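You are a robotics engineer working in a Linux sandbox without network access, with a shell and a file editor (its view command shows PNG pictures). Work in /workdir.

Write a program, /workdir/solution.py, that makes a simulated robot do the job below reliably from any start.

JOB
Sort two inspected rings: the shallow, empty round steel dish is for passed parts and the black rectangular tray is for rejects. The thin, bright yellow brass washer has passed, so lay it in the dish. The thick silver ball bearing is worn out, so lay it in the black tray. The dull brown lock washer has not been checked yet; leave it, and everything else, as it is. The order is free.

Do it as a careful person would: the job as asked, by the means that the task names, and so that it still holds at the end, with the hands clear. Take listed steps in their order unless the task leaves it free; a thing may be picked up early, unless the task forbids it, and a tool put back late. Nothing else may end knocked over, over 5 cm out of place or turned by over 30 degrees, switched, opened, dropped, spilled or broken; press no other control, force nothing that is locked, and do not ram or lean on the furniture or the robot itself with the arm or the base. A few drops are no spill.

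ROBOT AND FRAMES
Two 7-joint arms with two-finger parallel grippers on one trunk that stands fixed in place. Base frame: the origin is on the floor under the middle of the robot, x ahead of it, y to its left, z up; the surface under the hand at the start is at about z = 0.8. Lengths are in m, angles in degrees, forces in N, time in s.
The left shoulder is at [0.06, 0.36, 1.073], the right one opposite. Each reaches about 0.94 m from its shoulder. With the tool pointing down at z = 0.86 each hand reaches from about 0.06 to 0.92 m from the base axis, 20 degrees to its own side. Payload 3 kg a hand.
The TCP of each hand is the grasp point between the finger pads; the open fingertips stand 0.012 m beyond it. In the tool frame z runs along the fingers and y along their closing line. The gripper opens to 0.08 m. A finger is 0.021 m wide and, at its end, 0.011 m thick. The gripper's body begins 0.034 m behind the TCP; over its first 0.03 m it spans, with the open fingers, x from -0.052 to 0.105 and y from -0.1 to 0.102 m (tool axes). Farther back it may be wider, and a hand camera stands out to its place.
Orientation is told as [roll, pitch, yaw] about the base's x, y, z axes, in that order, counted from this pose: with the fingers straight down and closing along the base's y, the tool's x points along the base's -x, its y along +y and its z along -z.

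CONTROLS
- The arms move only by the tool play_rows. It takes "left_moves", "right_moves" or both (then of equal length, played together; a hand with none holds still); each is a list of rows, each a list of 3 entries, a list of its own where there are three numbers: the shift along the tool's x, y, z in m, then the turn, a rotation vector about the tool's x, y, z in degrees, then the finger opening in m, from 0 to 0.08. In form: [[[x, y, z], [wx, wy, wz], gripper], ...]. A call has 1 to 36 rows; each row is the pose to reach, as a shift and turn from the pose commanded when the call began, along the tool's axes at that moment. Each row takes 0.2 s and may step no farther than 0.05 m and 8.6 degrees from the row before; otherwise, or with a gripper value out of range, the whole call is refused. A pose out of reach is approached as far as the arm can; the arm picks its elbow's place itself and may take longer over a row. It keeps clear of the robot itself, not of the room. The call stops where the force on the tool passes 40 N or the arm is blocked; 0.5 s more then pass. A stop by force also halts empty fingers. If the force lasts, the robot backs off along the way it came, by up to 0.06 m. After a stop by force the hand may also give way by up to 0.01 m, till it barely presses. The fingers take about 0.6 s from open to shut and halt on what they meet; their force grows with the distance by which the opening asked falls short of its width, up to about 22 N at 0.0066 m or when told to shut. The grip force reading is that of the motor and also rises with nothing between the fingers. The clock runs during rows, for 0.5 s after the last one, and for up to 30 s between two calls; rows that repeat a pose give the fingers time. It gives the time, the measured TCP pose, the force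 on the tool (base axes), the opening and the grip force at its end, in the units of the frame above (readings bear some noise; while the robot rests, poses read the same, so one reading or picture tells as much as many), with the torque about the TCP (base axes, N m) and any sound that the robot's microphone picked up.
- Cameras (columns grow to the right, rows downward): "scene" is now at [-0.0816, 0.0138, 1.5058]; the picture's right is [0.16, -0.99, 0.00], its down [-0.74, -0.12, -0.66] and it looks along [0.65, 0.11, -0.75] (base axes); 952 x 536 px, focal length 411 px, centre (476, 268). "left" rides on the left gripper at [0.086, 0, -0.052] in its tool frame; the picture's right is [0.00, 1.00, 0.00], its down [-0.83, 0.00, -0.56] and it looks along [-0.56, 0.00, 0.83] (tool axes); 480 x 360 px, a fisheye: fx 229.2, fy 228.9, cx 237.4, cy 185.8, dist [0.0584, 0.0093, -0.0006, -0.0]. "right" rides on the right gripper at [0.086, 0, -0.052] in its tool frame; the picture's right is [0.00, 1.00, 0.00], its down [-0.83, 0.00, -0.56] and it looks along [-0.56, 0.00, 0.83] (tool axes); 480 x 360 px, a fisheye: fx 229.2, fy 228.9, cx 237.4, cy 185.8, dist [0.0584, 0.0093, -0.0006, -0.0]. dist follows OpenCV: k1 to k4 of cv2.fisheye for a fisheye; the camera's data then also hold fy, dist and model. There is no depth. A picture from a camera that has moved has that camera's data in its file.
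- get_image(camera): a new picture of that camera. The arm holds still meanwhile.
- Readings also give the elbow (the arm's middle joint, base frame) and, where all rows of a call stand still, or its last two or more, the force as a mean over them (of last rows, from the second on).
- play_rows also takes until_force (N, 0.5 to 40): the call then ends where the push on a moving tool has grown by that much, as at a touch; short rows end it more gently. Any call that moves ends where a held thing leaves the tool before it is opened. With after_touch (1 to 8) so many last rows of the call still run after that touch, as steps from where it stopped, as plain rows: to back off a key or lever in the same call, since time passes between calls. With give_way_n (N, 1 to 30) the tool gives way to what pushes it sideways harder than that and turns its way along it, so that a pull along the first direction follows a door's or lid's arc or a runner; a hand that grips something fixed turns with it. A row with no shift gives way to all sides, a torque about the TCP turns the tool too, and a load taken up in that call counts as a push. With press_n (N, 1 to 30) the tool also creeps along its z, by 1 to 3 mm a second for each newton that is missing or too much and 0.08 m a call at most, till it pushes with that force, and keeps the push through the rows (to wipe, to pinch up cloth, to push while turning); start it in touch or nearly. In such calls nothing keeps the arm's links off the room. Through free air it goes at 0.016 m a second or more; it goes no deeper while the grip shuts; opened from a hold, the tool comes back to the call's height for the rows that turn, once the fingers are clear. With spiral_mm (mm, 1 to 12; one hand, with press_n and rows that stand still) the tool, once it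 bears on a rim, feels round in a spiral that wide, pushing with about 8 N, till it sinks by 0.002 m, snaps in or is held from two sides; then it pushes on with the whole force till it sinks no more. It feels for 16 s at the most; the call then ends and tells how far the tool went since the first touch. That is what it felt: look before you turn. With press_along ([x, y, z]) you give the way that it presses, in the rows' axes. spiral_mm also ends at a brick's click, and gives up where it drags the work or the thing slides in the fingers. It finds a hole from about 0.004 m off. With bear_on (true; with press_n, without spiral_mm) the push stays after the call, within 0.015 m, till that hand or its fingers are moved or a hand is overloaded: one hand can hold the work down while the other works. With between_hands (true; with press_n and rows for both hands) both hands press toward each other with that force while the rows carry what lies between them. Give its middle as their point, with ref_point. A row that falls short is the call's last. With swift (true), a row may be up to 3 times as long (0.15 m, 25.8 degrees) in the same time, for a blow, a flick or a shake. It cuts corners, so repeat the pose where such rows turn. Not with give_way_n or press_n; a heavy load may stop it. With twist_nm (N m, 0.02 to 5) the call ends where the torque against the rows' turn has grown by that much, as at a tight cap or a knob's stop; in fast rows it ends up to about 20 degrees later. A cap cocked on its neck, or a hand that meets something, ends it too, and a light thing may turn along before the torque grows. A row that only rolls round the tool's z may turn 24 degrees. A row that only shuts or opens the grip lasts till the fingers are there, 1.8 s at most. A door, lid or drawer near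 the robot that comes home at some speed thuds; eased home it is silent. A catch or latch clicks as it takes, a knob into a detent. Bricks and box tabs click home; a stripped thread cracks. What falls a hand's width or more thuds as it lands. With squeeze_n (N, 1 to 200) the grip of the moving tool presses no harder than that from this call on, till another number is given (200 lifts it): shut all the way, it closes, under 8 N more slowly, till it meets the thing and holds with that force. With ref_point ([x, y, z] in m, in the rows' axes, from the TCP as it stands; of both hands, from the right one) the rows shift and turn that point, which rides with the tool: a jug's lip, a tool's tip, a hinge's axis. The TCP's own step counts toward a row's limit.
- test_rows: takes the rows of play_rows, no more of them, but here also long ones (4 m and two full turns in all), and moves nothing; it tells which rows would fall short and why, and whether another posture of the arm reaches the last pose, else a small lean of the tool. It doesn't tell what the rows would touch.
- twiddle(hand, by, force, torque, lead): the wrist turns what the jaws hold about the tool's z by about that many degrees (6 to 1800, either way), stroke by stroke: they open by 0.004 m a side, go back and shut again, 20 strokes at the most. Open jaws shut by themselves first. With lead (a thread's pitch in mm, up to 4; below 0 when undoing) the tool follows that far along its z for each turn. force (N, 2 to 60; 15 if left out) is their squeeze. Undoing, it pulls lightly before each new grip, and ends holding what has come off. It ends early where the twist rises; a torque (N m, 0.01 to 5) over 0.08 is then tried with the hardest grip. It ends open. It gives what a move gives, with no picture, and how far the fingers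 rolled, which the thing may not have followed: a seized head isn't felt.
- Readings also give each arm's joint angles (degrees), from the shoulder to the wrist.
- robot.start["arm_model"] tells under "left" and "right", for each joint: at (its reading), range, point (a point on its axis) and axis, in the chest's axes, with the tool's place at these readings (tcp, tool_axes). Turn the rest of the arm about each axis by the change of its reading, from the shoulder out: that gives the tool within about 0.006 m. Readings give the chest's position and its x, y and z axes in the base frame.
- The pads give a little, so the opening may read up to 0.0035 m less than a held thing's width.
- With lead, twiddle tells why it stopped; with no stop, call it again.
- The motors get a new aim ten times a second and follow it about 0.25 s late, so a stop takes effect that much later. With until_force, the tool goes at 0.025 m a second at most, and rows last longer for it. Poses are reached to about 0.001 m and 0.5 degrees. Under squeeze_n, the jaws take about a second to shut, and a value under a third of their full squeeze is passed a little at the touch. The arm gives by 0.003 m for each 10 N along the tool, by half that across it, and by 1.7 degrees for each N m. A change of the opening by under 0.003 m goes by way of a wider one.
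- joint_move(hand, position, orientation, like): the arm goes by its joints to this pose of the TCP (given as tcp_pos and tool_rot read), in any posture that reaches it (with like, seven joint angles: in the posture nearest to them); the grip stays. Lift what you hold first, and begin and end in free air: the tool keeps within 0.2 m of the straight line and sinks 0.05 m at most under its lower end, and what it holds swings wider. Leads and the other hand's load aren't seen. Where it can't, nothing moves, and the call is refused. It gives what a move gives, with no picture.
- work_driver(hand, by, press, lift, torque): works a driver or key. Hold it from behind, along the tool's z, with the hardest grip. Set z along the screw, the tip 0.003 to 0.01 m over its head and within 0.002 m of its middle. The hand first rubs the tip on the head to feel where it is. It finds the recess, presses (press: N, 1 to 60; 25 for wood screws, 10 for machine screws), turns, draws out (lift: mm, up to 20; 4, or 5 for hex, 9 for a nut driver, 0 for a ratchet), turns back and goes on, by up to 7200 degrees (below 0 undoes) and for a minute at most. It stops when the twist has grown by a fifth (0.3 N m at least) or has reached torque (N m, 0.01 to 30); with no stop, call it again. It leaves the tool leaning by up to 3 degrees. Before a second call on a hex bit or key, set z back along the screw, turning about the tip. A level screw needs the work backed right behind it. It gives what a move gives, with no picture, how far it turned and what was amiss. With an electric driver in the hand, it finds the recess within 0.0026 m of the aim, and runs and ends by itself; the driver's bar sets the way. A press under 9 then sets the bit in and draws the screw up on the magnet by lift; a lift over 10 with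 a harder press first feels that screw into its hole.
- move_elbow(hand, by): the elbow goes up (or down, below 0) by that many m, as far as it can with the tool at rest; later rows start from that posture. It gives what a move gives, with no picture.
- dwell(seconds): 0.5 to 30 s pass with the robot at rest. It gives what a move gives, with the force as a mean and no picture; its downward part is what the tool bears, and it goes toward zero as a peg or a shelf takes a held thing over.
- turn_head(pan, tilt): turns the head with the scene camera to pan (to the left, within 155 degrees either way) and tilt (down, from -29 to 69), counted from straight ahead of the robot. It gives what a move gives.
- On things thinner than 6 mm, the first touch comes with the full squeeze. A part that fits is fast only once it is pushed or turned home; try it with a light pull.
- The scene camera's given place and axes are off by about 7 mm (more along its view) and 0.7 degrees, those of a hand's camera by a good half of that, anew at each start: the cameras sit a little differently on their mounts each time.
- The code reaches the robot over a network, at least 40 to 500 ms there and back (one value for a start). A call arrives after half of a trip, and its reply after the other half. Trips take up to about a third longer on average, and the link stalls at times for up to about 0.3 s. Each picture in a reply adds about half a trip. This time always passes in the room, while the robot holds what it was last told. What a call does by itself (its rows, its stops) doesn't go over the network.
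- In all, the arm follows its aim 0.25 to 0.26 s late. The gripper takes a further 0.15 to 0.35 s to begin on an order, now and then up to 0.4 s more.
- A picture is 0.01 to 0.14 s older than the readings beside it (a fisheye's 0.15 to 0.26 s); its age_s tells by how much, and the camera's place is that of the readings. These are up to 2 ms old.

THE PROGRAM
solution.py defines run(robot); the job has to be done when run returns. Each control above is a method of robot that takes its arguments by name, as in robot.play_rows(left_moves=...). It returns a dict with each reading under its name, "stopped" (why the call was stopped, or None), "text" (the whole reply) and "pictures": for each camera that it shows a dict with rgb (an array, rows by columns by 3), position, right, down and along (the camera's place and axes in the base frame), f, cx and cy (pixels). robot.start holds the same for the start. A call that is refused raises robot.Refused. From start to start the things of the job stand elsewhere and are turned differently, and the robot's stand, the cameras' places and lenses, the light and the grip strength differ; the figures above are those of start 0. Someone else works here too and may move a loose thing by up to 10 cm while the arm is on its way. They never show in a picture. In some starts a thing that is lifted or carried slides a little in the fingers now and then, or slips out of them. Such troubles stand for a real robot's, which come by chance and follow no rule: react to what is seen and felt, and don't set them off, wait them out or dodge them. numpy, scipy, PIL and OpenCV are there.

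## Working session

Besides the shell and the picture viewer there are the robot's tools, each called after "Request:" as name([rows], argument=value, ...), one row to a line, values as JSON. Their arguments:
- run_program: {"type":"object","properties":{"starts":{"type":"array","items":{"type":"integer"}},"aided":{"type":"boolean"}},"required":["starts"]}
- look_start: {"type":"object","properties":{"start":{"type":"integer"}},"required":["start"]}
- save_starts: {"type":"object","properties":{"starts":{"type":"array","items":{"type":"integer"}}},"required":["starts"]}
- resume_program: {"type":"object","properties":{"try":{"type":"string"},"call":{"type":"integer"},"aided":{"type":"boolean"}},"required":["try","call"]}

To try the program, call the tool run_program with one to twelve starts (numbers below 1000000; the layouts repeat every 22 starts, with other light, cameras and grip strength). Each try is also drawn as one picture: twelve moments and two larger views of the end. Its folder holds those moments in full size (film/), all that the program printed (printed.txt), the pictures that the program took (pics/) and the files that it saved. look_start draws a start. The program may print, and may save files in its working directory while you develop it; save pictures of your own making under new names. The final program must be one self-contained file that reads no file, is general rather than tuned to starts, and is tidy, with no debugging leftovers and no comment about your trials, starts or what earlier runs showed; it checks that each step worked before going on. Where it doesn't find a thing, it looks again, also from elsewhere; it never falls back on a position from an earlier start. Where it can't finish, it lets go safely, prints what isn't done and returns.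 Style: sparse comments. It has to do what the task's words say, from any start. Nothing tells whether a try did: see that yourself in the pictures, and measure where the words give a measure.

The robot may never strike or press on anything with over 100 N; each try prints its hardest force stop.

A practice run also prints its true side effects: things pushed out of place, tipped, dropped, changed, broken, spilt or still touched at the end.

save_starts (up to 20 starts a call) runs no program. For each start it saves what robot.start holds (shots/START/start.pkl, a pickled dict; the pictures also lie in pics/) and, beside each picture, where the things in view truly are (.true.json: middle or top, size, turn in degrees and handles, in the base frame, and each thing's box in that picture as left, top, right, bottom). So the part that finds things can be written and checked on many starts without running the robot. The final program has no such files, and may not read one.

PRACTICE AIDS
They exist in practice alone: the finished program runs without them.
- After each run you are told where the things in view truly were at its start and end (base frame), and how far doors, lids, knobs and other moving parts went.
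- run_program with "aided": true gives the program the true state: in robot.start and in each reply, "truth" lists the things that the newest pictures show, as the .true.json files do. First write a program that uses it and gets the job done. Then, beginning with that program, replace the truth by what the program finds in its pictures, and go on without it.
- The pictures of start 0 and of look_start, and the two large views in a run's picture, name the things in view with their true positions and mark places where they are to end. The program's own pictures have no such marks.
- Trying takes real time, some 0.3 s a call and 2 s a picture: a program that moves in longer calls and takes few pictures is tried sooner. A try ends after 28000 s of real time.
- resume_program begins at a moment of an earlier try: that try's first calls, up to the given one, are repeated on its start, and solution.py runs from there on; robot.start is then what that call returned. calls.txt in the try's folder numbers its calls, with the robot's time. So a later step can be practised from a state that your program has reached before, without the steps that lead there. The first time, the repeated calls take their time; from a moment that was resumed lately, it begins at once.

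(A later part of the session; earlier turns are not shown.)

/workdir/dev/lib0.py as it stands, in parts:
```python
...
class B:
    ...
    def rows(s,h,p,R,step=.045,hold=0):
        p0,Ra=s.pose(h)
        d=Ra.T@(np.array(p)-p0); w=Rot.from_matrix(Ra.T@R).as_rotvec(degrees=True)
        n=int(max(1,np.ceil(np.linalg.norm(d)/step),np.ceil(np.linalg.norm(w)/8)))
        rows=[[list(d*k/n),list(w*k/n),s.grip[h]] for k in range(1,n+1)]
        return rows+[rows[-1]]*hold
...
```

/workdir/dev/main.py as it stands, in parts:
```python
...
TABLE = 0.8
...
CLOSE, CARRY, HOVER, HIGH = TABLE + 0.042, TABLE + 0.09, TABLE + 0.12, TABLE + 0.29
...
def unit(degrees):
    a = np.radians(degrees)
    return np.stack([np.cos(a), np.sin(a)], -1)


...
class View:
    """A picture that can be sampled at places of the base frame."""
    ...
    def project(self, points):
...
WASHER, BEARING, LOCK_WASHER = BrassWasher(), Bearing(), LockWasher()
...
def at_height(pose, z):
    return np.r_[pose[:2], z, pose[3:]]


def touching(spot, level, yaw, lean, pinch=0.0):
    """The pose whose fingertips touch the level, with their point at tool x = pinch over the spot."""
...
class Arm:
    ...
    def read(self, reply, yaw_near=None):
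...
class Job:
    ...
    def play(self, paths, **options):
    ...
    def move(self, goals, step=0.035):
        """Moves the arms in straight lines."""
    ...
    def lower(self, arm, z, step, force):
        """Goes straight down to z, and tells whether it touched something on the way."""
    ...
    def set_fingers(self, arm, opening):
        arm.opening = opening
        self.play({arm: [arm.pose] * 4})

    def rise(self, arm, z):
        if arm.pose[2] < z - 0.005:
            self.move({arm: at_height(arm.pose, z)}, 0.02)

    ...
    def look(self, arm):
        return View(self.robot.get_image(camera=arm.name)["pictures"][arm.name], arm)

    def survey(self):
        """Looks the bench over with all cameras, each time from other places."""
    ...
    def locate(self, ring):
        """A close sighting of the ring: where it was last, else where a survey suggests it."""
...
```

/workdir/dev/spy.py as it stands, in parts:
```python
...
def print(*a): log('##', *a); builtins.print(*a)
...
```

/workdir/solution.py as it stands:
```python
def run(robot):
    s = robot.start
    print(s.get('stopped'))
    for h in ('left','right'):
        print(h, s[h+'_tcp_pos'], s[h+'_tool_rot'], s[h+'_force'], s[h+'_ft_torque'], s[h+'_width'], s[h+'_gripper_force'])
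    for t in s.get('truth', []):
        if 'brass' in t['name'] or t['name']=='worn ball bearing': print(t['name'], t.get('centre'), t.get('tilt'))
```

Request:
resume_program(try="014_start227", call=52, aided=true)

```text
start 227: the program ran to its end; ended at 130 s after 0 calls; force stops 0; side effects: brass washer is still touched; picture: runs/017_start227/film.png
truly, at the start (base frame, m): brass washer middle [0.38, -0.025, 0.801], turned 21.0 degrees; soak dish top [0.761, -0.15, 0.804], turned 139.0 degrees; worn ball bearing middle [0.734, 0.005, 0.804], turned 114.0 degrees; drain tray top [0.64, 0.217, 0.804], turned -90.0 degrees; drain tray middle [0.64, 0.217, 0.825], turned -90.0 degrees; long flange bolt middle [0.591, 0.286, 0.808], turned -66.0 degrees; long flange bolt middle [0.693, 0.228, 0.808], turned 41.0 degrees; long flange bolt middle [0.609, 0.156, 0.808], turned -9.0 degrees; long flange bolt middle [0.528, 0.166, 0.808], turned 6.0 degrees; front sprocket middle [0.685, 0.174, 0.807], turned -88.0 degrees; left carton flap middle [0.858, -0.387, 1.017], turned to -0.0 degrees (shut 0.0, open 190.0); rusty nut middle [0.769, 0.168, 0.81], turned -88.0 degrees; foil seal middle [0.722, 0.41, 0.801]; cardboard scrap middle [0.618, -0.385, 0.802]; right carton flap middle [0.82, -0.536, 1.017], turned to -0.0 degrees (shut 0.0, open 190.0); hose clip piece middle [0.778, 0.422, 0.801], turned -100.0 degrees
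truly, at the end (base frame, m): brass washer middle [0.618, -0.096, 0.802], turned 8.0 degrees; worn ball bearing middle [0.734, 0.005, 0.804], turned 114.0 degrees; drain tray top [0.64, 0.217, 0.804], turned -90.0 degrees; lock washer middle [0.65, 0.0, 0.801], turned -90.0 degrees; clean steel dish middle [0.761, -0.15, 0.818], turned 139.0 degrees; worn ball bearing inner race middle [0.734, 0.005, 0.804], turned to 0.0 degrees (shut 0.0, open 360.0); long flange bolt middle [0.609, 0.156, 0.808], turned -9.0 degrees; long flange bolt middle [0.528, 0.166, 0.808], turned 6.0 degrees; front sprocket middle [0.685, 0.174, 0.807], turned -88.0 degrees; cardboard scrap middle [0.618, -0.385, 0.802]; rusty nut middle [0.769, 0.168, 0.81], turned -88.0 degrees; shop rag middle [0.408, 0.558, 0.801]; drain tray middle [0.64, 0.217, 0.825], turned -90.0 degrees; long flange bolt middle [0.693, 0.228, 0.808], turned 41.0 degrees; bronze bush middle [0.44, 0.8, 0.837], slid to 0.0 (shut 0.0, open 0.012); sprocket hub middle [0.44, 0.8, 0.82], turned -90.0 degrees
truly, parts that move: left carton flap turns from 0 (shut) to 190 (open) degrees: -0 at the start, -0 to -0 on the way, -0 at the end; right carton flap turns from 0 (shut) to 190 (open) degrees: -0 at the start, -0 to -0 on the way, -0 at the end; worn ball bearing inner race turns from 0 (shut) to 360 (open) degrees: 0 at the start, 0 to 0 on the way, 0 at the end; bronze bush slides from 0 (shut) to 12 (open) mm: 0 at the start, 0 to 0 on the way, 0 at the end
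None
left [0.3002, 0.601, 1.0904] [0.1, 0.0, 29.9] [-0.3, -0.4, 0.1] [0.03, 0.02, 0.0] 0.0798 0.0
right [0.6156, -0.0953, 0.8122] [0.3, 0.2, -4.3] [0.1, -0.8, -0.4] [-0.02, 0.01, 0.01] 0.0174 40.9
brass washer [0.618, -0.096, 0.802] 1
worn ball bearing [0.734, 0.005, 0.804] 0
```

```bash
cd /workdir && cat > dev/crops.py <<'E'
import sys, glob, json, cv2, numpy as np
sys.path.insert(0,'/workdir/dev')
import main as M
def load(p):
    c=json.load(open(p[:-4]+'.json')); c['rgb']=cv2.imread(p)[...,::-1]; return c
def crops(d, P, first, n, half=0.04):
    out=[]
    for p in sorted(glob.glob(d+'/pics/*.png')):
        if 'scene' in p or int(p.split('/')[-1][:3])<first: continue
        v=M.View(load(p)); u,w=v.project(np.array(P)); r=np.linalg.norm(v.origin-P)
        if not (20<u<460 and 20<w<340) or r>0.4: continue
        h=half/r*229
        A=np.array([[80/h,0,80-u*80/h],[0,80/h,80-w*80/h]])
        im=cv2.warpAffine(v.rgb[...,::-1].astype(np.uint8),A,(160,160),flags=cv2.INTER_CUBIC)
        ray=v.origin-P
        cv2.putText(im,'%s r%.2f'%(p.split('/')[-1][:5],r),(2,12),0,0.4,(0,255,0),1)
        cv2.putText(im,'az%d el%d'%(np.degrees(np.arctan2(ray[1],ray[0])),np.degrees(np.arcsin(ray[2]/r))),(2,155),0,0.4,(0,255,0),1)
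        out.append(im)
    out=out[:n]; out+=[np.zeros((160,160,3),np.uint8)]*(n-len(out))
    return np.vstack([np.hstack(out[i:i+8]) for i in range(0,n,8)])
if __name__=='__main__':
    cv2.imwrite('/tmp/c.png',np.vstack([crops('runs/014_start223',[0.584,-0.165,0.816],79,16),crops('runs/014_start227',[0.615,-0.097,0.809],56,16,0.03)]))
E
python dev/crops.py
```

```text
(no output)
```

View /tmp/c.png

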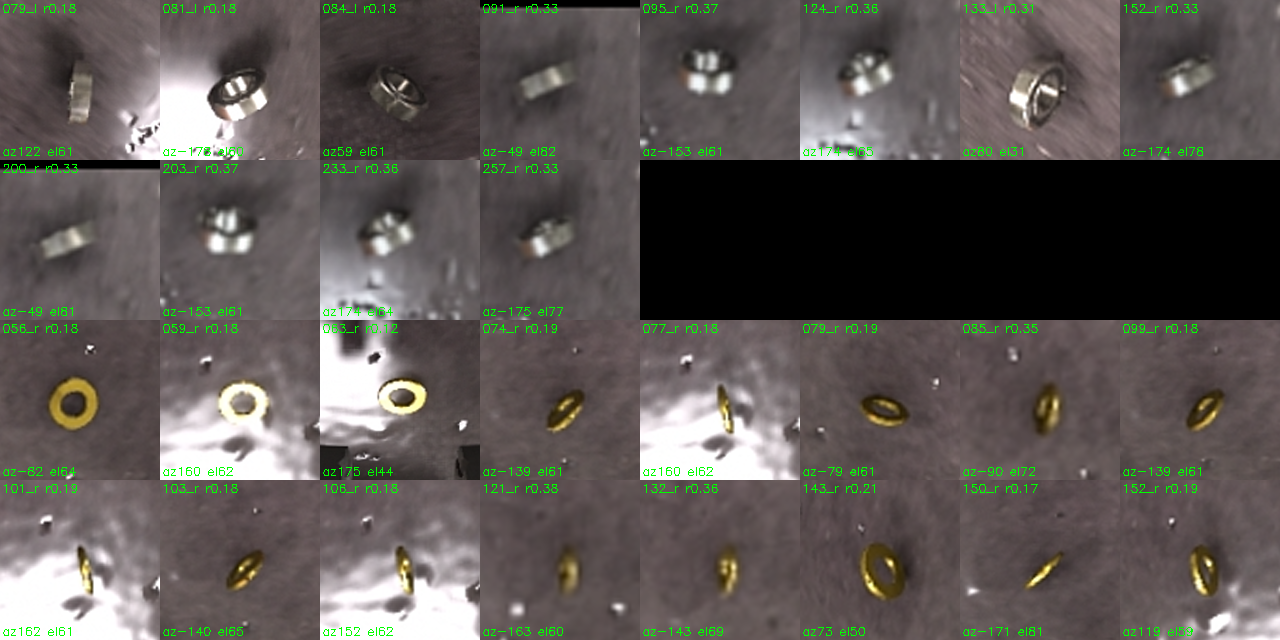

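```bash
cd /workdir && cat > dev/exp_close.py <<'E'

import builtins, json
def run(robot):
    f = open('out.txt', 'w')
    def log(*a): builtins.print(*a, file=f, flush=True)
    job = Job(robot); last = {}
    real = robot.play_rows
    class R:
        Refused = robot.Refused; start = robot.start
        def __getattr__(s, n):
            def call(**kw):
                L = getattr(robot, n)(**kw)
                if 'clock' in L: last['reply'] = L
                for t in L.get('truth', []):
                    if t['name'] == 'brass washer': last['w'] = t
                return L
            return call
    job.robot = R()
    job.survey()
    s = job.locate(WASHER); arm = s.view.arm
    rng = np.random.default_rng(int(1e4 * s.place[0]))
    def where():
        job.look(arm); return np.array(last['w']['centre']), last['w'].get('tilt'), last['w']
    yaw0 = arm.pose[3]
    modes = [(m, g) for g in (0.0008, 0.0004) for m in ('fast', 'soft')]
    n = 0
    for rep in range(8):
        c, tilt, w = where()
        yaw = yaw0 + rng.uniform(-20, 20)
        for mode, gap in modes:
          for k in range(2):
            c, tilt = np.array(last['w']['centre']), last['w'].get('tilt')
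            if c[2] > 0.804:
                log('standing', last['w']); job.rise(arm, CARRY); job.look(arm)
                arm.opening = 0; 
                d = unit(arm.pose[3] + 90)
                job.move({arm: np.r_[c[:2] - d * 0.03, CARRY, arm.pose[3], 0, 0]})
                job.move({arm: at_height(arm.pose, TABLE + 0.012 + 0.014)}, 0.015)
                job.move({arm: np.r_[c[:2] + d * 0.008, arm.pose[2:]]}, 0.005)
                job.rise(arm, CARRY); c, tilt, w = where(); log('toppled', c, tilt)
            pose = touching(c[:2] + rng.normal(0, 0.0008, 2), TABLE, yaw, np.zeros(2))
            arm.opening = 0.035
            job.move({arm: at_height(pose, max(arm.pose[2], pose[2] + 0.006))})
            job.move({arm: at_height(pose, pose[2] + 0.006)}, 0.015)
            job.lower(arm, pose[2] - 0.008, 0.0008, 3)
            z0 = arm.pose[2]
            job.play({arm: [at_height(arm.pose, z0 + gap)] * 3})
            arm.opening = 0
            t0 = last['reply']['clock']
            if mode == 'fast': st = job.play({arm: [arm.pose] * 4}, squeeze_n=200)
            else:
                st = job.play({arm: [arm.pose] * 4}, squeeze_n=6); w1 = arm.width
                st += job.play({arm: [arm.pose] * 2}, squeeze_n=200)
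            L = last['reply']
            log(mode, gap, 'z0 %.4f z %.4f' % (z0, arm.pose[2]), L[arm.name + '_tool_rot'][:2], 'w', w1 if mode != 'fast' else '', arm.width, 'dt %.1f' % (L['clock'] - t0), last['w']['centre'], last['w'].get('tilt'), st[:50])
            job.set_fingers(arm, 0.035)
            job.move({arm: at_height(arm.pose, arm.pose[2] + 0.004)})
        job.rise(arm, CARRY)
    job.rise(arm, HOVER)
E
cat dev/main.py dev/exp_close.py > solution.py
```

```text
(no output)
```

Request:
run_program(starts=[224,229], aided=true)

```text
start 224: the program ran to its end; ended at 957 s after 509 calls; force stops 0; side effects: none; picture: runs/018_start224/film.png
truly, at the start (base frame, m): brass washer middle [0.503, -0.138, 0.801], turned -54.0 degrees; soak dish top [0.668, -0.205, 0.804], turned 44.0 degrees; worn ball bearing middle [0.516, -0.064, 0.804], turned 171.0 degrees; drain tray top [0.74, 0.217, 0.804], turned -90.0 degrees; long flange bolt middle [0.628, 0.166, 0.808], turned 6.0 degrees; long flange bolt middle [0.709, 0.156, 0.808], turned -9.0 degrees; drain tray middle [0.74, 0.217, 0.825], turned -90.0 degrees; long flange bolt middle [0.691, 0.286, 0.808], turned -66.0 degrees; front sprocket middle [0.785, 0.174, 0.807], turned -88.0 degrees; long flange bolt middle [0.793, 0.228, 0.808], turned 41.0 degrees; rusty nut middle [0.869, 0.168, 0.81], turned -88.0 degrees; lock washer middle [0.75, 0.0, 0.801], turned -90.0 degrees; worn ball bearing inner race middle [0.516, -0.064, 0.804], turned to 0.0 degrees (shut 0.0, open 360.0); foil seal middle [0.822, 0.41, 0.801]; clean steel dish middle [0.668, -0.205, 0.818], turned 44.0 degrees; hose clip piece middle [0.878, 0.422, 0.801], turned -100.0 degrees
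truly, at the end (base frame, m): brass washer middle [0.499, -0.136, 0.801], turned -84.0 degrees; soak dish top [0.668, -0.205, 0.804], turned 44.0 degrees; worn ball bearing middle [0.516, -0.064, 0.804], turned 171.0 degrees; drain tray top [0.74, 0.217, 0.804], turned -90.0 degrees; worn ball bearing inner race middle [0.516, -0.064, 0.804], turned to 0.0 degrees (shut 0.0, open 360.0); clean steel dish middle [0.668, -0.205, 0.818], turned 44.0 degrees; lock washer middle [0.75, 0.0, 0.801], turned -90.0 degrees; long flange bolt middle [0.628, 0.166, 0.808], turned 6.0 degrees; cardboard scrap middle [0.718, -0.385, 0.802]; shop rag middle [0.508, 0.558, 0.801]; long flange bolt middle [0.709, 0.156, 0.808], turned -9.0 degrees; bronze bush middle [0.54, 0.8, 0.837], slid to 0.0 (shut 0.0, open 0.012); sprocket hub middle [0.54, 0.8, 0.82], turned -90.0 degrees; front sprocket middle [0.785, 0.174, 0.807], turned -88.0 degrees; drain tray middle [0.74, 0.217, 0.825], turned -90.0 degrees
truly, parts that move: worn ball bearing inner race turns from 0 (shut) to 360 (open) degrees: 0 at the start, 0 to 0 on the way, 0 at the end; left carton flap turns from 0 (shut) to 190 (open) degrees: -0 at the start, -0 to -0 on the way, -0 at the end; bronze bush slides from 0 (shut) to 12 (open) mm: 0 at the start, 0 to 0 on the way, 0 at the end

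start 229: the program ran to its end; ended at 940 s after 509 calls; force stops 2, the hardest at 40 N; side effects: none; picture: runs/018_start229/film.png
truly, at the start (base frame, m): brass washer middle [0.435, -0.089, 0.801], turned 174.0 degrees; soak dish top [0.864, -0.118, 0.804], turned -135.0 degrees; worn ball bearing middle [0.646, -0.102, 0.804], turned -86.0 degrees; drain tray top [0.74, 0.217, 0.804], turned -90.0 degrees; long flange bolt middle [0.628, 0.166, 0.808], turned 6.0 degrees; long flange bolt middle [0.709, 0.156, 0.808], turned -9.0 degrees; drain tray middle [0.74, 0.217, 0.825], turned -90.0 degrees; long flange bolt middle [0.691, 0.286, 0.808], turned -66.0 degrees; front sprocket middle [0.785, 0.174, 0.807], turned -88.0 degrees; long flange bolt middle [0.793, 0.228, 0.808], turned 41.0 degrees; lock washer middle [0.75, 0.0, 0.801], turned -90.0 degrees; worn ball bearing inner race middle [0.646, -0.102, 0.804], turned to 0.0 degrees (shut 0.0, open 360.0); rusty nut middle [0.869, 0.168, 0.81], turned -88.0 degrees; foil seal middle [0.822, 0.409, 0.801]; cardboard scrap middle [0.718, -0.385, 0.802]
truly, at the end (base frame, m): brass washer middle [0.443, -0.094, 0.801], turned 169.0 degrees; worn ball bearing middle [0.646, -0.102, 0.804], turned -86.0 degrees; drain tray top [0.74, 0.217, 0.804], turned -90.0 degrees; worn ball bearing inner race middle [0.646, -0.102, 0.804], turned to 0.0 degrees (shut 0.0, open 360.0); long flange bolt middle [0.628, 0.166, 0.808], turned 6.0 degrees; lock washer middle [0.75, 0.0, 0.801], turned -90.0 degrees; shop rag middle [0.508, 0.558, 0.801]; long flange bolt middle [0.709, 0.156, 0.808], turned -9.0 degrees; bronze bush middle [0.54, 0.8, 0.837], slid to 0.0 (shut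 0.0, open 0.012); sprocket hub middle [0.54, 0.8, 0.82], turned -90.0 degrees; cardboard scrap middle [0.718, -0.385, 0.802]; clean steel dish middle [0.864, -0.118, 0.818], turned -135.0 degrees; drain tray middle [0.74, 0.217, 0.825], turned -90.0 degrees
truly, parts that move: worn ball bearing inner race turns from 0 (shut) to 360 (open) degrees: 0 at the start, 0 to 0 on the way, 0 at the end; left carton flap turns from 0 (shut) to 190 (open) degrees: -0 at the start, -0 to -0 on the way, -0 at the end; bronze bush slides from 0 (shut) to 12 (open) mm: 0 at the start, 0 to 0 on the way, 0 at the end
```

```bash
cd /workdir && for s in 224 229; do echo == $s; head -8 runs/018_start$s/out.txt; python - <<E
import re,collections
c=collections.defaultdict(list)
for l in open('runs/018_start$s/out.txt'):
    m=re.match(r'(\w+) ([\d.]+) z0.* w (.*) dt \S+ \[.*\] (\d+) ?(.*)',l)
    if not m: print(l[:150]); continue
    w=[float(x) for x in m[3].split()]
    c[m[1],m[2]].append(w[-1])
    if m[5] or abs(w[-1]-0.0174)>0.001 or int(m[4])%180>3: print('  ',l.strip()[:170])
for k,v in c.items(): print(k,len(v),min(v),max(v))
E
done
```

```text
== 224
fast 0.0008 z0 0.8121 z 0.8132 [0.2, 0.0] w  0.0174 dt 1.8 [0.503, -0.139, 0.801] 0 
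fast 0.0008 z0 0.8123 z 0.8134 [-0.2, 0.2] w  0.0171 dt 1.7 [0.503, -0.138, 0.801] 0 
soft 0.0008 z0 0.8122 z 0.8131 [-0.2, -0.2] w 0.0181 0.0174 dt 4.4 [0.504, -0.139, 0.801] 0 
soft 0.0008 z0 0.8119 z 0.8132 [0.0, 0.2] w 0.0179 0.0172 dt 4.7 [0.504, -0.14, 0.801] 0 
fast 0.0004 z0 0.8121 z 0.8122 [-0.2, -0.2] w  0.0175 dt 1.8 [0.504, -0.141, 0.801] 0 
fast 0.0004 z0 0.8120 z 0.8124 [0.0, 0.2] w  0.0174 dt 2.0 [0.505, -0.142, 0.801] 0 
soft 0.0004 z0 0.8123 z 0.8123 [0.5, 0.0] w 0.0179 0.0171 dt 4.5 [0.505, -0.142, 0.801] 0 
soft 0.0004 z0 0.8120 z 0.8119 [0.0, 0.1] w 0.0181 0.0172 dt 4.5 [0.505, -0.142, 0.801] 0 
('fast', '0.0008') 16 0.0171 0.0175
('soft', '0.0008') 16 0.017 0.0176
('fast', '0.0004') 16 0.017 0.0175
('soft', '0.0004') 16 0.0171 0.0176
== 229
fast 0.0008 z0 0.8122 z 0.8131 [-0.2, 0.0] w  0.018 dt 1.9 [0.435, -0.089, 0.801] 0 
fast 0.0008 z0 0.8120 z 0.8130 [0.1, 0.3] w  0.0174 dt 1.7 [0.436, -0.09, 0.801] 0 
soft 0.0008 z0 0.8121 z 0.8132 [0.1, 0.2] w 0.0182 0.0175 dt 4.2 [0.436, -0.09, 0.801] 0 
soft 0.0008 z0 0.8120 z 0.8129 [-0.3, -0.1] w 0.0181 0.0175 dt 4.2 [0.436, -0.09, 0.801] 0 
fast 0.0004 z0 0.8120 z 0.8129 [0.4, -0.1] w  0.0173 dt 1.8 [0.436, -0.09, 0.801] 0 
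fast 0.0004 z0 0.8120 z 0.8121 [-0.3, -0.1] w  0.0173 dt 1.7 [0.435, -0.089, 0.801] 0 
soft 0.0004 z0 0.8121 z 0.8125 [0.1, -0.2] w 0.0182 0.0176 dt 4.4 [0.436, -0.09, 0.801] 0 
soft 0.0004 z0 0.8121 z 0.8120 [-0.2, 0.3] w 0.018 0.0173 dt 3.7 [0.436, -0.09, 0.801] 0 
('fast', '0.0008') 16 0.0171 0.018
('soft', '0.0008') 16 0.0173 0.0178
('fast', '0.0004') 16 0.0173 0.0177
('soft', '0.0004') 16 0.0173 0.0178
```

```bash
cd /workdir && python - <<'E'
import numpy as np
L=[l.split() for l in open('runs/018_start229/calls.txt')]
t=np.array([float(l[1]) for l in L]); d=np.diff(t,prepend=0)
row=[];rows=[]
for l,x in zip(L,d):
    if l[3]=='get_image':
        if row: rows.append(row)
        row=[l[0]+':']
    else: row.append('%.1f'%x)
rows.append(row)
for r in rows[-8:]:
    print(r[0]); v=r[1:]; i=0
    out=[]
    for n in (7,7,8,8,7,7,8,8):
        out.append(' '.join(v[i:i+n])); i+=n
    print('  '+' | '.join(out[:4])); print('  '+' | '.join(out[4:]))
E
```

```text
13:
  2.0 2.9 2.7 1.2 1.9 1.8 1.8 | 1.8 1.7 2.6 1.2 1.7 1.6 1.8 | 1.7 1.8 2.8 1.2 2.7 1.5 1.8 1.7 | 1.8 1.8 2.3 1.2 2.8 1.4 1.8 1.8
  1.8 1.7 2.2 1.2 1.8 1.8 1.7 | 1.9 1.8 2.6 1.2 1.7 1.6 1.8 | 1.8 1.7 2.7 1.2 2.9 1.5 1.8 1.7 | 1.8 1.8 2.4 1.2 2.8 0.9 1.6 1.7
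75:
  2.2 2.6 2.6 1.2 1.7 1.8 1.8 | 1.8 1.7 2.5 1.1 1.8 1.8 1.7 | 1.8 1.8 2.6 1.2 2.9 1.5 1.6 1.7 | 1.8 1.8 2.8 1.2 3.0 1.4 1.8 1.8
  1.8 1.7 2.8 1.2 1.9 1.8 1.8 | 1.8 1.7 2.7 1.2 1.8 1.7 1.8 | 1.8 1.7 2.7 1.2 2.8 1.4 1.6 1.8 | 1.7 1.8 2.6 1.2 2.8 0.9 1.8 1.8
137:
  2.4 2.6 2.6 1.2 1.8 1.8 1.9 | 1.7 1.8 2.8 1.2 2.0 1.7 1.8 | 1.8 1.8 2.4 1.1 2.8 1.0 1.7 1.8 | 1.8 1.8 2.7 1.1 3.0 1.5 1.9 1.7
  1.8 1.8 2.8 1.2 1.8 1.7 1.8 | 1.8 1.7 2.9 1.2 1.7 1.8 1.8 | 1.7 1.8 2.6 1.2 3.0 0.9 1.8 1.8 | 1.7 1.8 2.5 1.2 2.8 1.5 1.7 1.8
199:
  1.9 2.5 2.7 1.2 1.8 1.7 1.8 | 1.8 1.7 2.5 1.2 1.8 1.8 1.7 | 1.8 1.8 2.4 1.2 2.7 1.0 1.8 1.7 | 1.8 1.8 2.8 1.2 2.8 1.4 1.8 1.8
  1.8 1.8 2.8 1.2 1.8 1.8 1.7 | 1.8 1.8 2.4 1.2 1.7 1.8 1.8 | 1.7 1.8 2.8 1.1 2.8 1.0 1.8 1.8 | 1.7 1.8 2.6 1.2 3.0 1.4 1.8 1.8
261:
  1.9 2.5 2.3 1.2 1.8 1.8 1.7 | 1.8 1.8 2.8 1.2 1.7 1.8 1.8 | 1.7 1.8 2.6 1.1 3.0 1.0 1.8 1.7 | 1.8 1.8 2.6 1.2 2.8 1.4 1.9 1.7
  1.8 1.8 2.7 1.1 1.8 1.8 1.8 | 1.7 1.8 2.4 1.1 1.8 1.6 1.7 | 1.8 1.8 2.7 1.1 2.8 1.0 1.7 1.8 | 1.8 1.8 2.4 1.2 2.7 1.5 1.8 1.8
323:
  2.4 2.6 2.3 1.2 1.8 1.7 1.8 | 1.8 1.7 2.4 1.3 1.8 1.7 1.8 | 1.8 1.8 2.5 1.2 2.7 1.5 1.6 1.8 | 1.7 1.8 2.4 1.1 3.0 1.0 1.7 1.8
  1.8 1.8 2.9 1.2 1.8 1.7 1.8 | 1.8 1.7 2.9 1.1 1.8 1.8 1.7 | 1.8 1.8 2.6 1.1 2.8 1.5 1.7 1.8 | 1.8 1.8 2.6 1.1 2.8 1.5 1.6 1.7
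385:
  1.8 2.5 2.7 1.2 1.7 1.8 1.8 | 1.7 1.8 2.5 1.1 1.8 1.8 1.7 | 1.8 1.8 2.8 1.2 2.7 1.5 1.6 1.8 | 1.7 1.8 2.3 1.2 2.8 0.9 1.8 1.8
  1.8 1.8 2.6 1.2 1.7 1.8 1.8 | 1.8 1.7 2.7 1.2 1.8 1.8 1.8 | 1.8 1.8 2.7 1.2 2.8 1.5 1.7 1.8 | 1.8 1.8 2.6 1.2 2.8 0.9 1.6 1.8
447:
  2.6 2.6 2.6 1.2 1.7 1.9 1.8 | 1.8 1.8 2.6 1.1 1.8 1.8 1.8 | 1.7 1.8 2.7 1.2 2.7 1.5 1.6 1.8 | 1.7 1.8 2.8 1.2 3.1 1.5 1.6 1.7
  1.8 1.8 2.8 1.2 1.7 1.8 1.8 | 1.8 1.7 2.6 1.2 1.8 1.7 1.8 | 1.8 1.8 2.4 1.2 2.9 1.0 1.8 1.8 | 1.7 1.8 2.3 1.2 3.0 1.5 1.7 1.8
```

```bash
cd /workdir && python - <<'E'
s=open('dev/exp_close.py').read()
s=s.replace("""                if 'clock' in L: last['reply'] = L
""","""                if 'clock' in L: last['reply'] = L
                if L.get('stopped') and 'as much as was asked' not in L['stopped']:
                    h = 'left' if 'left_moves' in kw else 'right'
                    log('STOP', 'uf' if 'until_force' in kw else '', kw[h + '_moves'][-1], L['stopped'], L[h + '_tcp_pos'], L[h + '_force'], L[h + '_width'])
""")
s=s.replace("modes = [(m, g) for g in (0.0008, 0.0004) for m in ('fast', 'soft')]","modes = [('fast', 0)] * 6 + [('fast', 0.0013), ('soft', 0.0013)]")
s=s.replace("job.play({arm: [at_height(arm.pose, z0 + gap)] * 3})","if gap: job.play({arm: [at_height(arm.pose, z0 + gap)] * 3})")
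s=s.replace("            job.move({arm: at_height(pose, max(arm.pose[2], pose[2] + 0.006))})\n","            if arm.pose[2] > pose[2] + 0.01: job.move({arm: at_height(pose, arm.pose[2])})\n")
s=s.replace("            job.move({arm: at_height(arm.pose, arm.pose[2] + 0.004)})\n","")
s=s.replace("for rep in range(8)","for rep in range(7)")
open('dev/exp_close2.py','w').write(s)
E
cat dev/main.py dev/exp_close2.py > solution.py
```

```text
(no output)
```

Request:
run_program(starts=[229,230,221], aided=true)

```text
start 229: the program ran to its end; ended at 1022 s after 524 calls; force stops 4, the hardest at 40 N; side effects: none; picture: runs/019_start229/film.png
truly, at the start (base frame, m): brass washer middle [0.435, -0.089, 0.801], turned 174.0 degrees; soak dish top [0.864, -0.118, 0.804], turned -135.0 degrees; worn ball bearing middle [0.646, -0.102, 0.804], turned -86.0 degrees; drain tray top [0.74, 0.217, 0.804], turned -90.0 degrees; long flange bolt middle [0.628, 0.166, 0.808], turned 6.0 degrees; long flange bolt middle [0.709, 0.156, 0.808], turned -9.0 degrees; drain tray middle [0.74, 0.217, 0.825], turned -90.0 degrees; long flange bolt middle [0.691, 0.286, 0.808], turned -66.0 degrees; front sprocket middle [0.785, 0.174, 0.807], turned -88.0 degrees; long flange bolt middle [0.793, 0.228, 0.808], turned 41.0 degrees; lock washer middle [0.75, 0.0, 0.801], turned -90.0 degrees; worn ball bearing inner race middle [0.646, -0.102, 0.804], turned to 0.0 degrees (shut 0.0, open 360.0); rusty nut middle [0.869, 0.168, 0.81], turned -88.0 degrees; foil seal middle [0.822, 0.409, 0.801]; cardboard scrap middle [0.718, -0.385, 0.802]
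truly, at the end (base frame, m): brass washer middle [0.438, -0.093, 0.801], turned 172.0 degrees; worn ball bearing middle [0.646, -0.102, 0.804], turned -86.0 degrees; drain tray top [0.74, 0.217, 0.804], turned -90.0 degrees; worn ball bearing inner race middle [0.646, -0.102, 0.804], turned to 0.0 degrees (shut 0.0, open 360.0); long flange bolt middle [0.628, 0.166, 0.808], turned 6.0 degrees; lock washer middle [0.75, 0.0, 0.801], turned -90.0 degrees; shop rag middle [0.508, 0.558, 0.801]; long flange bolt middle [0.709, 0.156, 0.808], turned -9.0 degrees; bronze bush middle [0.54, 0.8, 0.837], slid to 0.0 (shut 0.0, open 0.012); sprocket hub middle [0.54, 0.8, 0.82], turned -90.0 degrees; cardboard scrap middle [0.718, -0.385, 0.802]; clean steel dish middle [0.864, -0.118, 0.818], turned -135.0 degrees; drain tray middle [0.74, 0.217, 0.825], turned -90.0 degrees
truly, parts that move: worn ball bearing inner race turns from 0 (shut) to 360 (open) degrees: 0 at the start, 0 to 0 on the way, 0 at the end; left carton flap turns from 0 (shut) to 190 (open) degrees: -0 at the start, -0 to -0 on the way, -0 at the end; bronze bush slides from 0 (shut) to 12 (open) mm: 0 at the start, 0 to 0 on the way, 0 at the end

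start 230: the program ran to its end; ended at 1064 s after 532 calls; force stops 0; side effects: none; picture: runs/019_start230/film.png
truly, at the start (base frame, m): brass washer middle [0.454, -0.078, 0.801], turned 30.0 degrees; soak dish top [0.765, -0.183, 0.804], turned -148.0 degrees; worn ball bearing middle [0.591, -0.063, 0.804], turned 159.0 degrees; drain tray top [0.74, 0.167, 0.804], turned -90.0 degrees; long flange bolt middle [0.628, 0.116, 0.808], turned 6.0 degrees; long flange bolt middle [0.691, 0.236, 0.808], turned -66.0 degrees; drain tray middle [0.74, 0.167, 0.825], turned -90.0 degrees; long flange bolt middle [0.709, 0.106, 0.808], turned -9.0 degrees; worn ball bearing inner race middle [0.591, -0.063, 0.804], turned to 0.0 degrees (shut 0.0, open 360.0); front sprocket middle [0.785, 0.124, 0.807], turned -88.0 degrees; long flange bolt middle [0.793, 0.178, 0.808], turned 41.0 degrees; rusty nut middle [0.869, 0.118, 0.81], turned -88.0 degrees; lock washer middle [0.75, -0.05, 0.801], turned -90.0 degrees; clean steel dish middle [0.765, -0.183, 0.818], turned -148.0 degrees; foil seal middle [0.822, 0.359, 0.801]; cardboard scrap middle [0.718, -0.435, 0.802]
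truly, at the end (base frame, m): brass washer middle [0.514, -0.162, 0.801], turned 47.0 degrees; soak dish top [0.765, -0.183, 0.804], turned -148.0 degrees; worn ball bearing middle [0.591, -0.063, 0.804], turned 159.0 degrees; drain tray top [0.74, 0.167, 0.804], turned -90.0 degrees; worn ball bearing inner race middle [0.591, -0.063, 0.804], turned to 0.0 degrees (shut 0.0, open 360.0); clean steel dish middle [0.765, -0.183, 0.818], turned -148.0 degrees; lock washer middle [0.75, -0.05, 0.801], turned -90.0 degrees; long flange bolt middle [0.628, 0.116, 0.808], turned 6.0 degrees; long flange bolt middle [0.709, 0.106, 0.808], turned -9.0 degrees; cardboard scrap middle [0.718, -0.435, 0.802]; shop rag middle [0.508, 0.508, 0.801]; bronze bush middle [0.54, 0.75, 0.837], slid to 0.0 (shut 0.0, open 0.012); sprocket hub middle [0.54, 0.75, 0.82], turned -90.0 degrees; front sprocket middle [0.785, 0.124, 0.807], turned -88.0 degrees; drain tray middle [0.74, 0.167, 0.825], turned -90.0 degrees; long flange bolt middle [0.691, 0.236, 0.808], turned -66.0 degrees
truly, parts that move: worn ball bearing inner race turns from 0 (shut) to 360 (open) degrees: 0 at the start, 0 to 0 on the way, 0 at the end; bronze bush slides from 0 (shut) to 12 (open) mm: 0 at the start, 0 to 0 on the way, 0 at the end

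start 221: the program ran to its end; ended at 1126 s after 524 calls; force stops 0; side effects: none; picture: runs/019_start221/film.png
truly, at the start (base frame, m): brass washer middle [0.552, -0.056, 0.801], turned 25.0 degrees; soak dish top [0.831, -0.107, 0.804], turned 162.0 degrees; worn ball bearing middle [0.465, -0.085, 0.804], turned 163.0 degrees; drain tray top [0.74, 0.267, 0.804], turned -90.0 degrees; long flange bolt middle [0.628, 0.216, 0.808], turned 6.0 degrees; cardboard scrap middle [0.718, -0.335, 0.802]; worn ball bearing inner race middle [0.465, -0.085, 0.804], turned to 0.0 degrees (shut 0.0, open 360.0); long flange bolt middle [0.709, 0.206, 0.808], turned -9.0 degrees; long flange bolt middle [0.691, 0.336, 0.808], turned -66.0 degrees; drain tray middle [0.74, 0.267, 0.825], turned -90.0 degrees; front sprocket middle [0.785, 0.224, 0.807], turned -88.0 degrees; long flange bolt middle [0.793, 0.278, 0.808], turned 41.0 degrees; lock washer middle [0.75, 0.05, 0.801], turned -90.0 degrees; clean steel dish middle [0.831, -0.107, 0.818], turned 162.0 degrees; left carton flap middle [0.958, -0.337, 1.017], turned to -0.0 degrees (shut 0.0, open 190.0); right carton flap middle [0.919, -0.487, 1.017], turned to -0.0 degrees (shut 0.0, open 190.0)
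truly, at the end (base frame, m): brass washer middle [0.543, -0.053, 0.801], turned 29.0 degrees; soak dish top [0.831, -0.107, 0.804], turned 162.0 degrees; worn ball bearing middle [0.465, -0.085, 0.804], turned 163.0 degrees; drain tray top [0.74, 0.267, 0.804], turned -90.0 degrees; worn ball bearing inner race middle [0.465, -0.085, 0.804], turned to 0.0 degrees (shut 0.0, open 360.0); long flange bolt middle [0.628, 0.216, 0.808], turned 6.0 degrees; clean steel dish middle [0.831, -0.107, 0.818], turned 162.0 degrees; long flange bolt middle [0.709, 0.206, 0.808], turned -9.0 degrees; cardboard scrap middle [0.718, -0.335, 0.802]; shop rag middle [0.508, 0.608, 0.801]; front sprocket middle [0.785, 0.224, 0.807], turned -88.0 degrees; drain tray middle [0.74, 0.267, 0.825], turned -90.0 degrees; long flange bolt middle [0.691, 0.336, 0.808], turned -66.0 degrees; bronze bush middle [0.54, 0.85, 0.837], slid to 0.0 (shut 0.0, open 0.012); long flange bolt middle [0.793, 0.278, 0.808], turned 41.0 degrees; rusty nut middle [0.869, 0.218, 0.81], turned -88.0 degrees
truly, parts that move: worn ball bearing inner race turns from 0 (shut) to 360 (open) degrees: 0 at the start, 0 to 0 on the way, 0 at the end; left carton flap turns from 0 (shut) to 190 (open) degrees: -0 at the start, -0 to -0 on the way, -0 at the end; right carton flap turns from 0 (shut) to 190 (open) degrees: -0 at the start, -0 to -0 on the way, -0 at the end; bronze bush slides from 0 (shut) to 12 (open) mm: 0 at the start, 0 to 0 on the way, 0 at the end
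```

```bash
cd /workdir; cat > dev/exp_sum.py <<'E'
import re,collections,sys
for d in sys.argv[1:]:
  print('==',d)
  c=collections.defaultdict(list)
  for l in open(d+'/out.txt'):
    m=re.match(r'(\w+) (\S+) z0.* w (.*) dt \S+ \[.*\] (\d+) ?(.*)',l)
    if not m: print(l.strip()[:330 if l.startswith('STOP') else 70]); continue
    w=[float(x) for x in m[3].split()]
    c[m[1],m[2]].append(w[-1])
    if m[5] or abs(w[-1]-0.0174)>0.001 or int(m[4])%180>3: print('  ',l.strip()[:130])
  print([(k,len(v)) for k,v in c.items()])
E
python dev/exp_sum.py runs/019_start* | head -70
```

```text
== runs/019_start221
   fast 0.0013 z0 0.8118 z 0.8140 [-0.2, -0.2] w  0.0001 dt 1.9 [0.555, -0.059, 0.801] 0
   soft 0.0013 z0 0.8121 z 0.8140 [0.2, 0.1] w 0.0001 0.0001 dt 5.1 [0.555, -0.059, 0.801] 0
   fast 0.0013 z0 0.8121 z 0.8140 [0.1, -0.3] w  0.0 dt 2.0 [0.552, -0.057, 0.801] 0
STOP  [[0.0, 0.0, 0.0], [0.0, 0.0, 0.0], 0.0] stopped in row 2 (right hand): the held thing left the tool; the commanded pose is now the measured one [0.5509, -0.0554, 0.814] [0.2, 1.1, 0.1] 0.0
   soft 0.0013 z0 0.8119 z 0.8140 [-0.2, 0.1] w 0.0184 0.0 dt 4.8 [0.549, -0.054, 0.801] 0 stopped in row 2 (right hand): the held th
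[(('fast', '0'), 84), (('fast', '0.0013'), 14), (('soft', '0.0013'), 14)]
== runs/019_start229
   soft 0.0013 z0 0.8119 z 0.8141 [0.0, 0.0] w 0.0001 0.0001 dt 4.4 [0.435, -0.084, 0.801] 0
STOP uf [[0.0, 0.0, 0.01419999999999999], [0.0, 0.0, 0.0], 0.035] stopped in row 10 (right hand): the force on the tool passed its limit at 40 N (the readings are from after the stop); the commanded pose is now the measured one [0.4337, -0.083, 0.812] [-0.2, -0.7, -0.3] 0.0356
   fast 0.0013 z0 0.8119 z 0.8138 [0.0, 0.0] w  0.0 dt 1.8 [0.433, -0.082, 0.801] 0
STOP uf [[0.0, 0.0, 0.014100000000000001], [0.0, 0.0, 0.0], 0.035] stopped in row 11 (right hand): the force on the tool passed its limit at 40 N (the readings are from after the stop); the commanded pose is now the measured one [0.4329, -0.0823, 0.8123] [0.4, 0.5, -0.3] 0.0356
   soft 0.0013 z0 0.8120 z 0.8139 [0.0, 0.0] w 0.0001 0.0001 dt 4.3 [0.434, -0.083, 0.801] 0
STOP  [[0.0, 0.0, 0.0], [0.0, 0.0, 0.0], 0.0] stopped in row 2 (right hand): the held thing left the tool; the commanded pose is now the measured one [0.438, -0.0868, 0.8142] [0.4, 0.0, -0.6] 0.0001
   soft 0.0013 z0 0.8120 z 0.8142 [0.0, 0.1] w 0.018 0.0001 dt 4.4 [0.434, -0.087, 0.801] 0 stopped in row 2 (right hand): the held t
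STOP uf [[-2.6179925488474466e-05, 2.617988561417782e-05, 0.01499995430743333], [0.0, 0.0, 0.0], 0.035] stopped in row 11 (right hand): the force on the tool passed its limit at 40 N (the readings are from after the stop); the commanded pose is now the measured one [0.435, -0.0855, 0.8118] [0.2, 0.5, 0.7] 0.0353
STOP uf [[-6.859112619159649e-05, 2.286348818193274e-05, 0.013099800476278864], [0.0, 0.0, 0.0], 0.035] stopped in row 10 (right hand): the force on the tool passed its limit at 40 N (the readings are from after the stop); the commanded pose is now the measured one [0.4367, -0.0893, 0.8121] [-0.1, 0.4, -0.2] 0.0356
STOP  [[0.0, 0.0, 0.0], [0.0, 0.0, 0.0], 0.0] stopped in row 2 (right hand): the held thing left the tool; the commanded pose is now the measured one [0.4394, -0.0941, 0.8142] [-0.2, 1.4, 1.0] 0.0002
   soft 0.0013 z0 0.8121 z 0.8142 [0.0, 0.3] w 0.0178 0.0002 dt 4.0 [0.439, -0.093, 0.801] 0 stopped in row 2 (right hand): the held 
[(('fast', '0'), 84), (('fast', '0.0013'), 14), (('soft', '0.0013'), 14)]
== runs/019_start230
   fast 0 z0 0.8119 z 0.8119 [0.0, 0.0] w  0.0 dt 1.9 [0.499, -0.16, 0.801] 0
   fast 0.0013 z0 0.8119 z 0.8139 [0.0, 0.0] w  0.0001 dt 1.8 [0.508, -0.168, 0.801] 0
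standing {'name': 'brass washer', 'centre': [0.52, -0.174, 0.809], 'si
toppled [ 0.51  -0.169  0.801] 0
STOP  [[0.0, 0.0, 0.0], [0.0, 0.0, 0.0], 0.0] stopped in row 2 (right hand): the held thing left the tool; the commanded pose is now the measured one [0.5108, -0.1693, 0.8139] [-0.8, -0.2, 1.3] 0.0
   soft 0.0013 z0 0.8119 z 0.8139 [-0.2, 0.3] w 0.018 0.0 dt 5.0 [0.51, -0.159, 0.801] 0 stopped in row 2 (right hand): the held thin
[(('fast', '0'), 84), (('fast', '0.0013'), 14), (('soft', '0.0013'), 14)]
```

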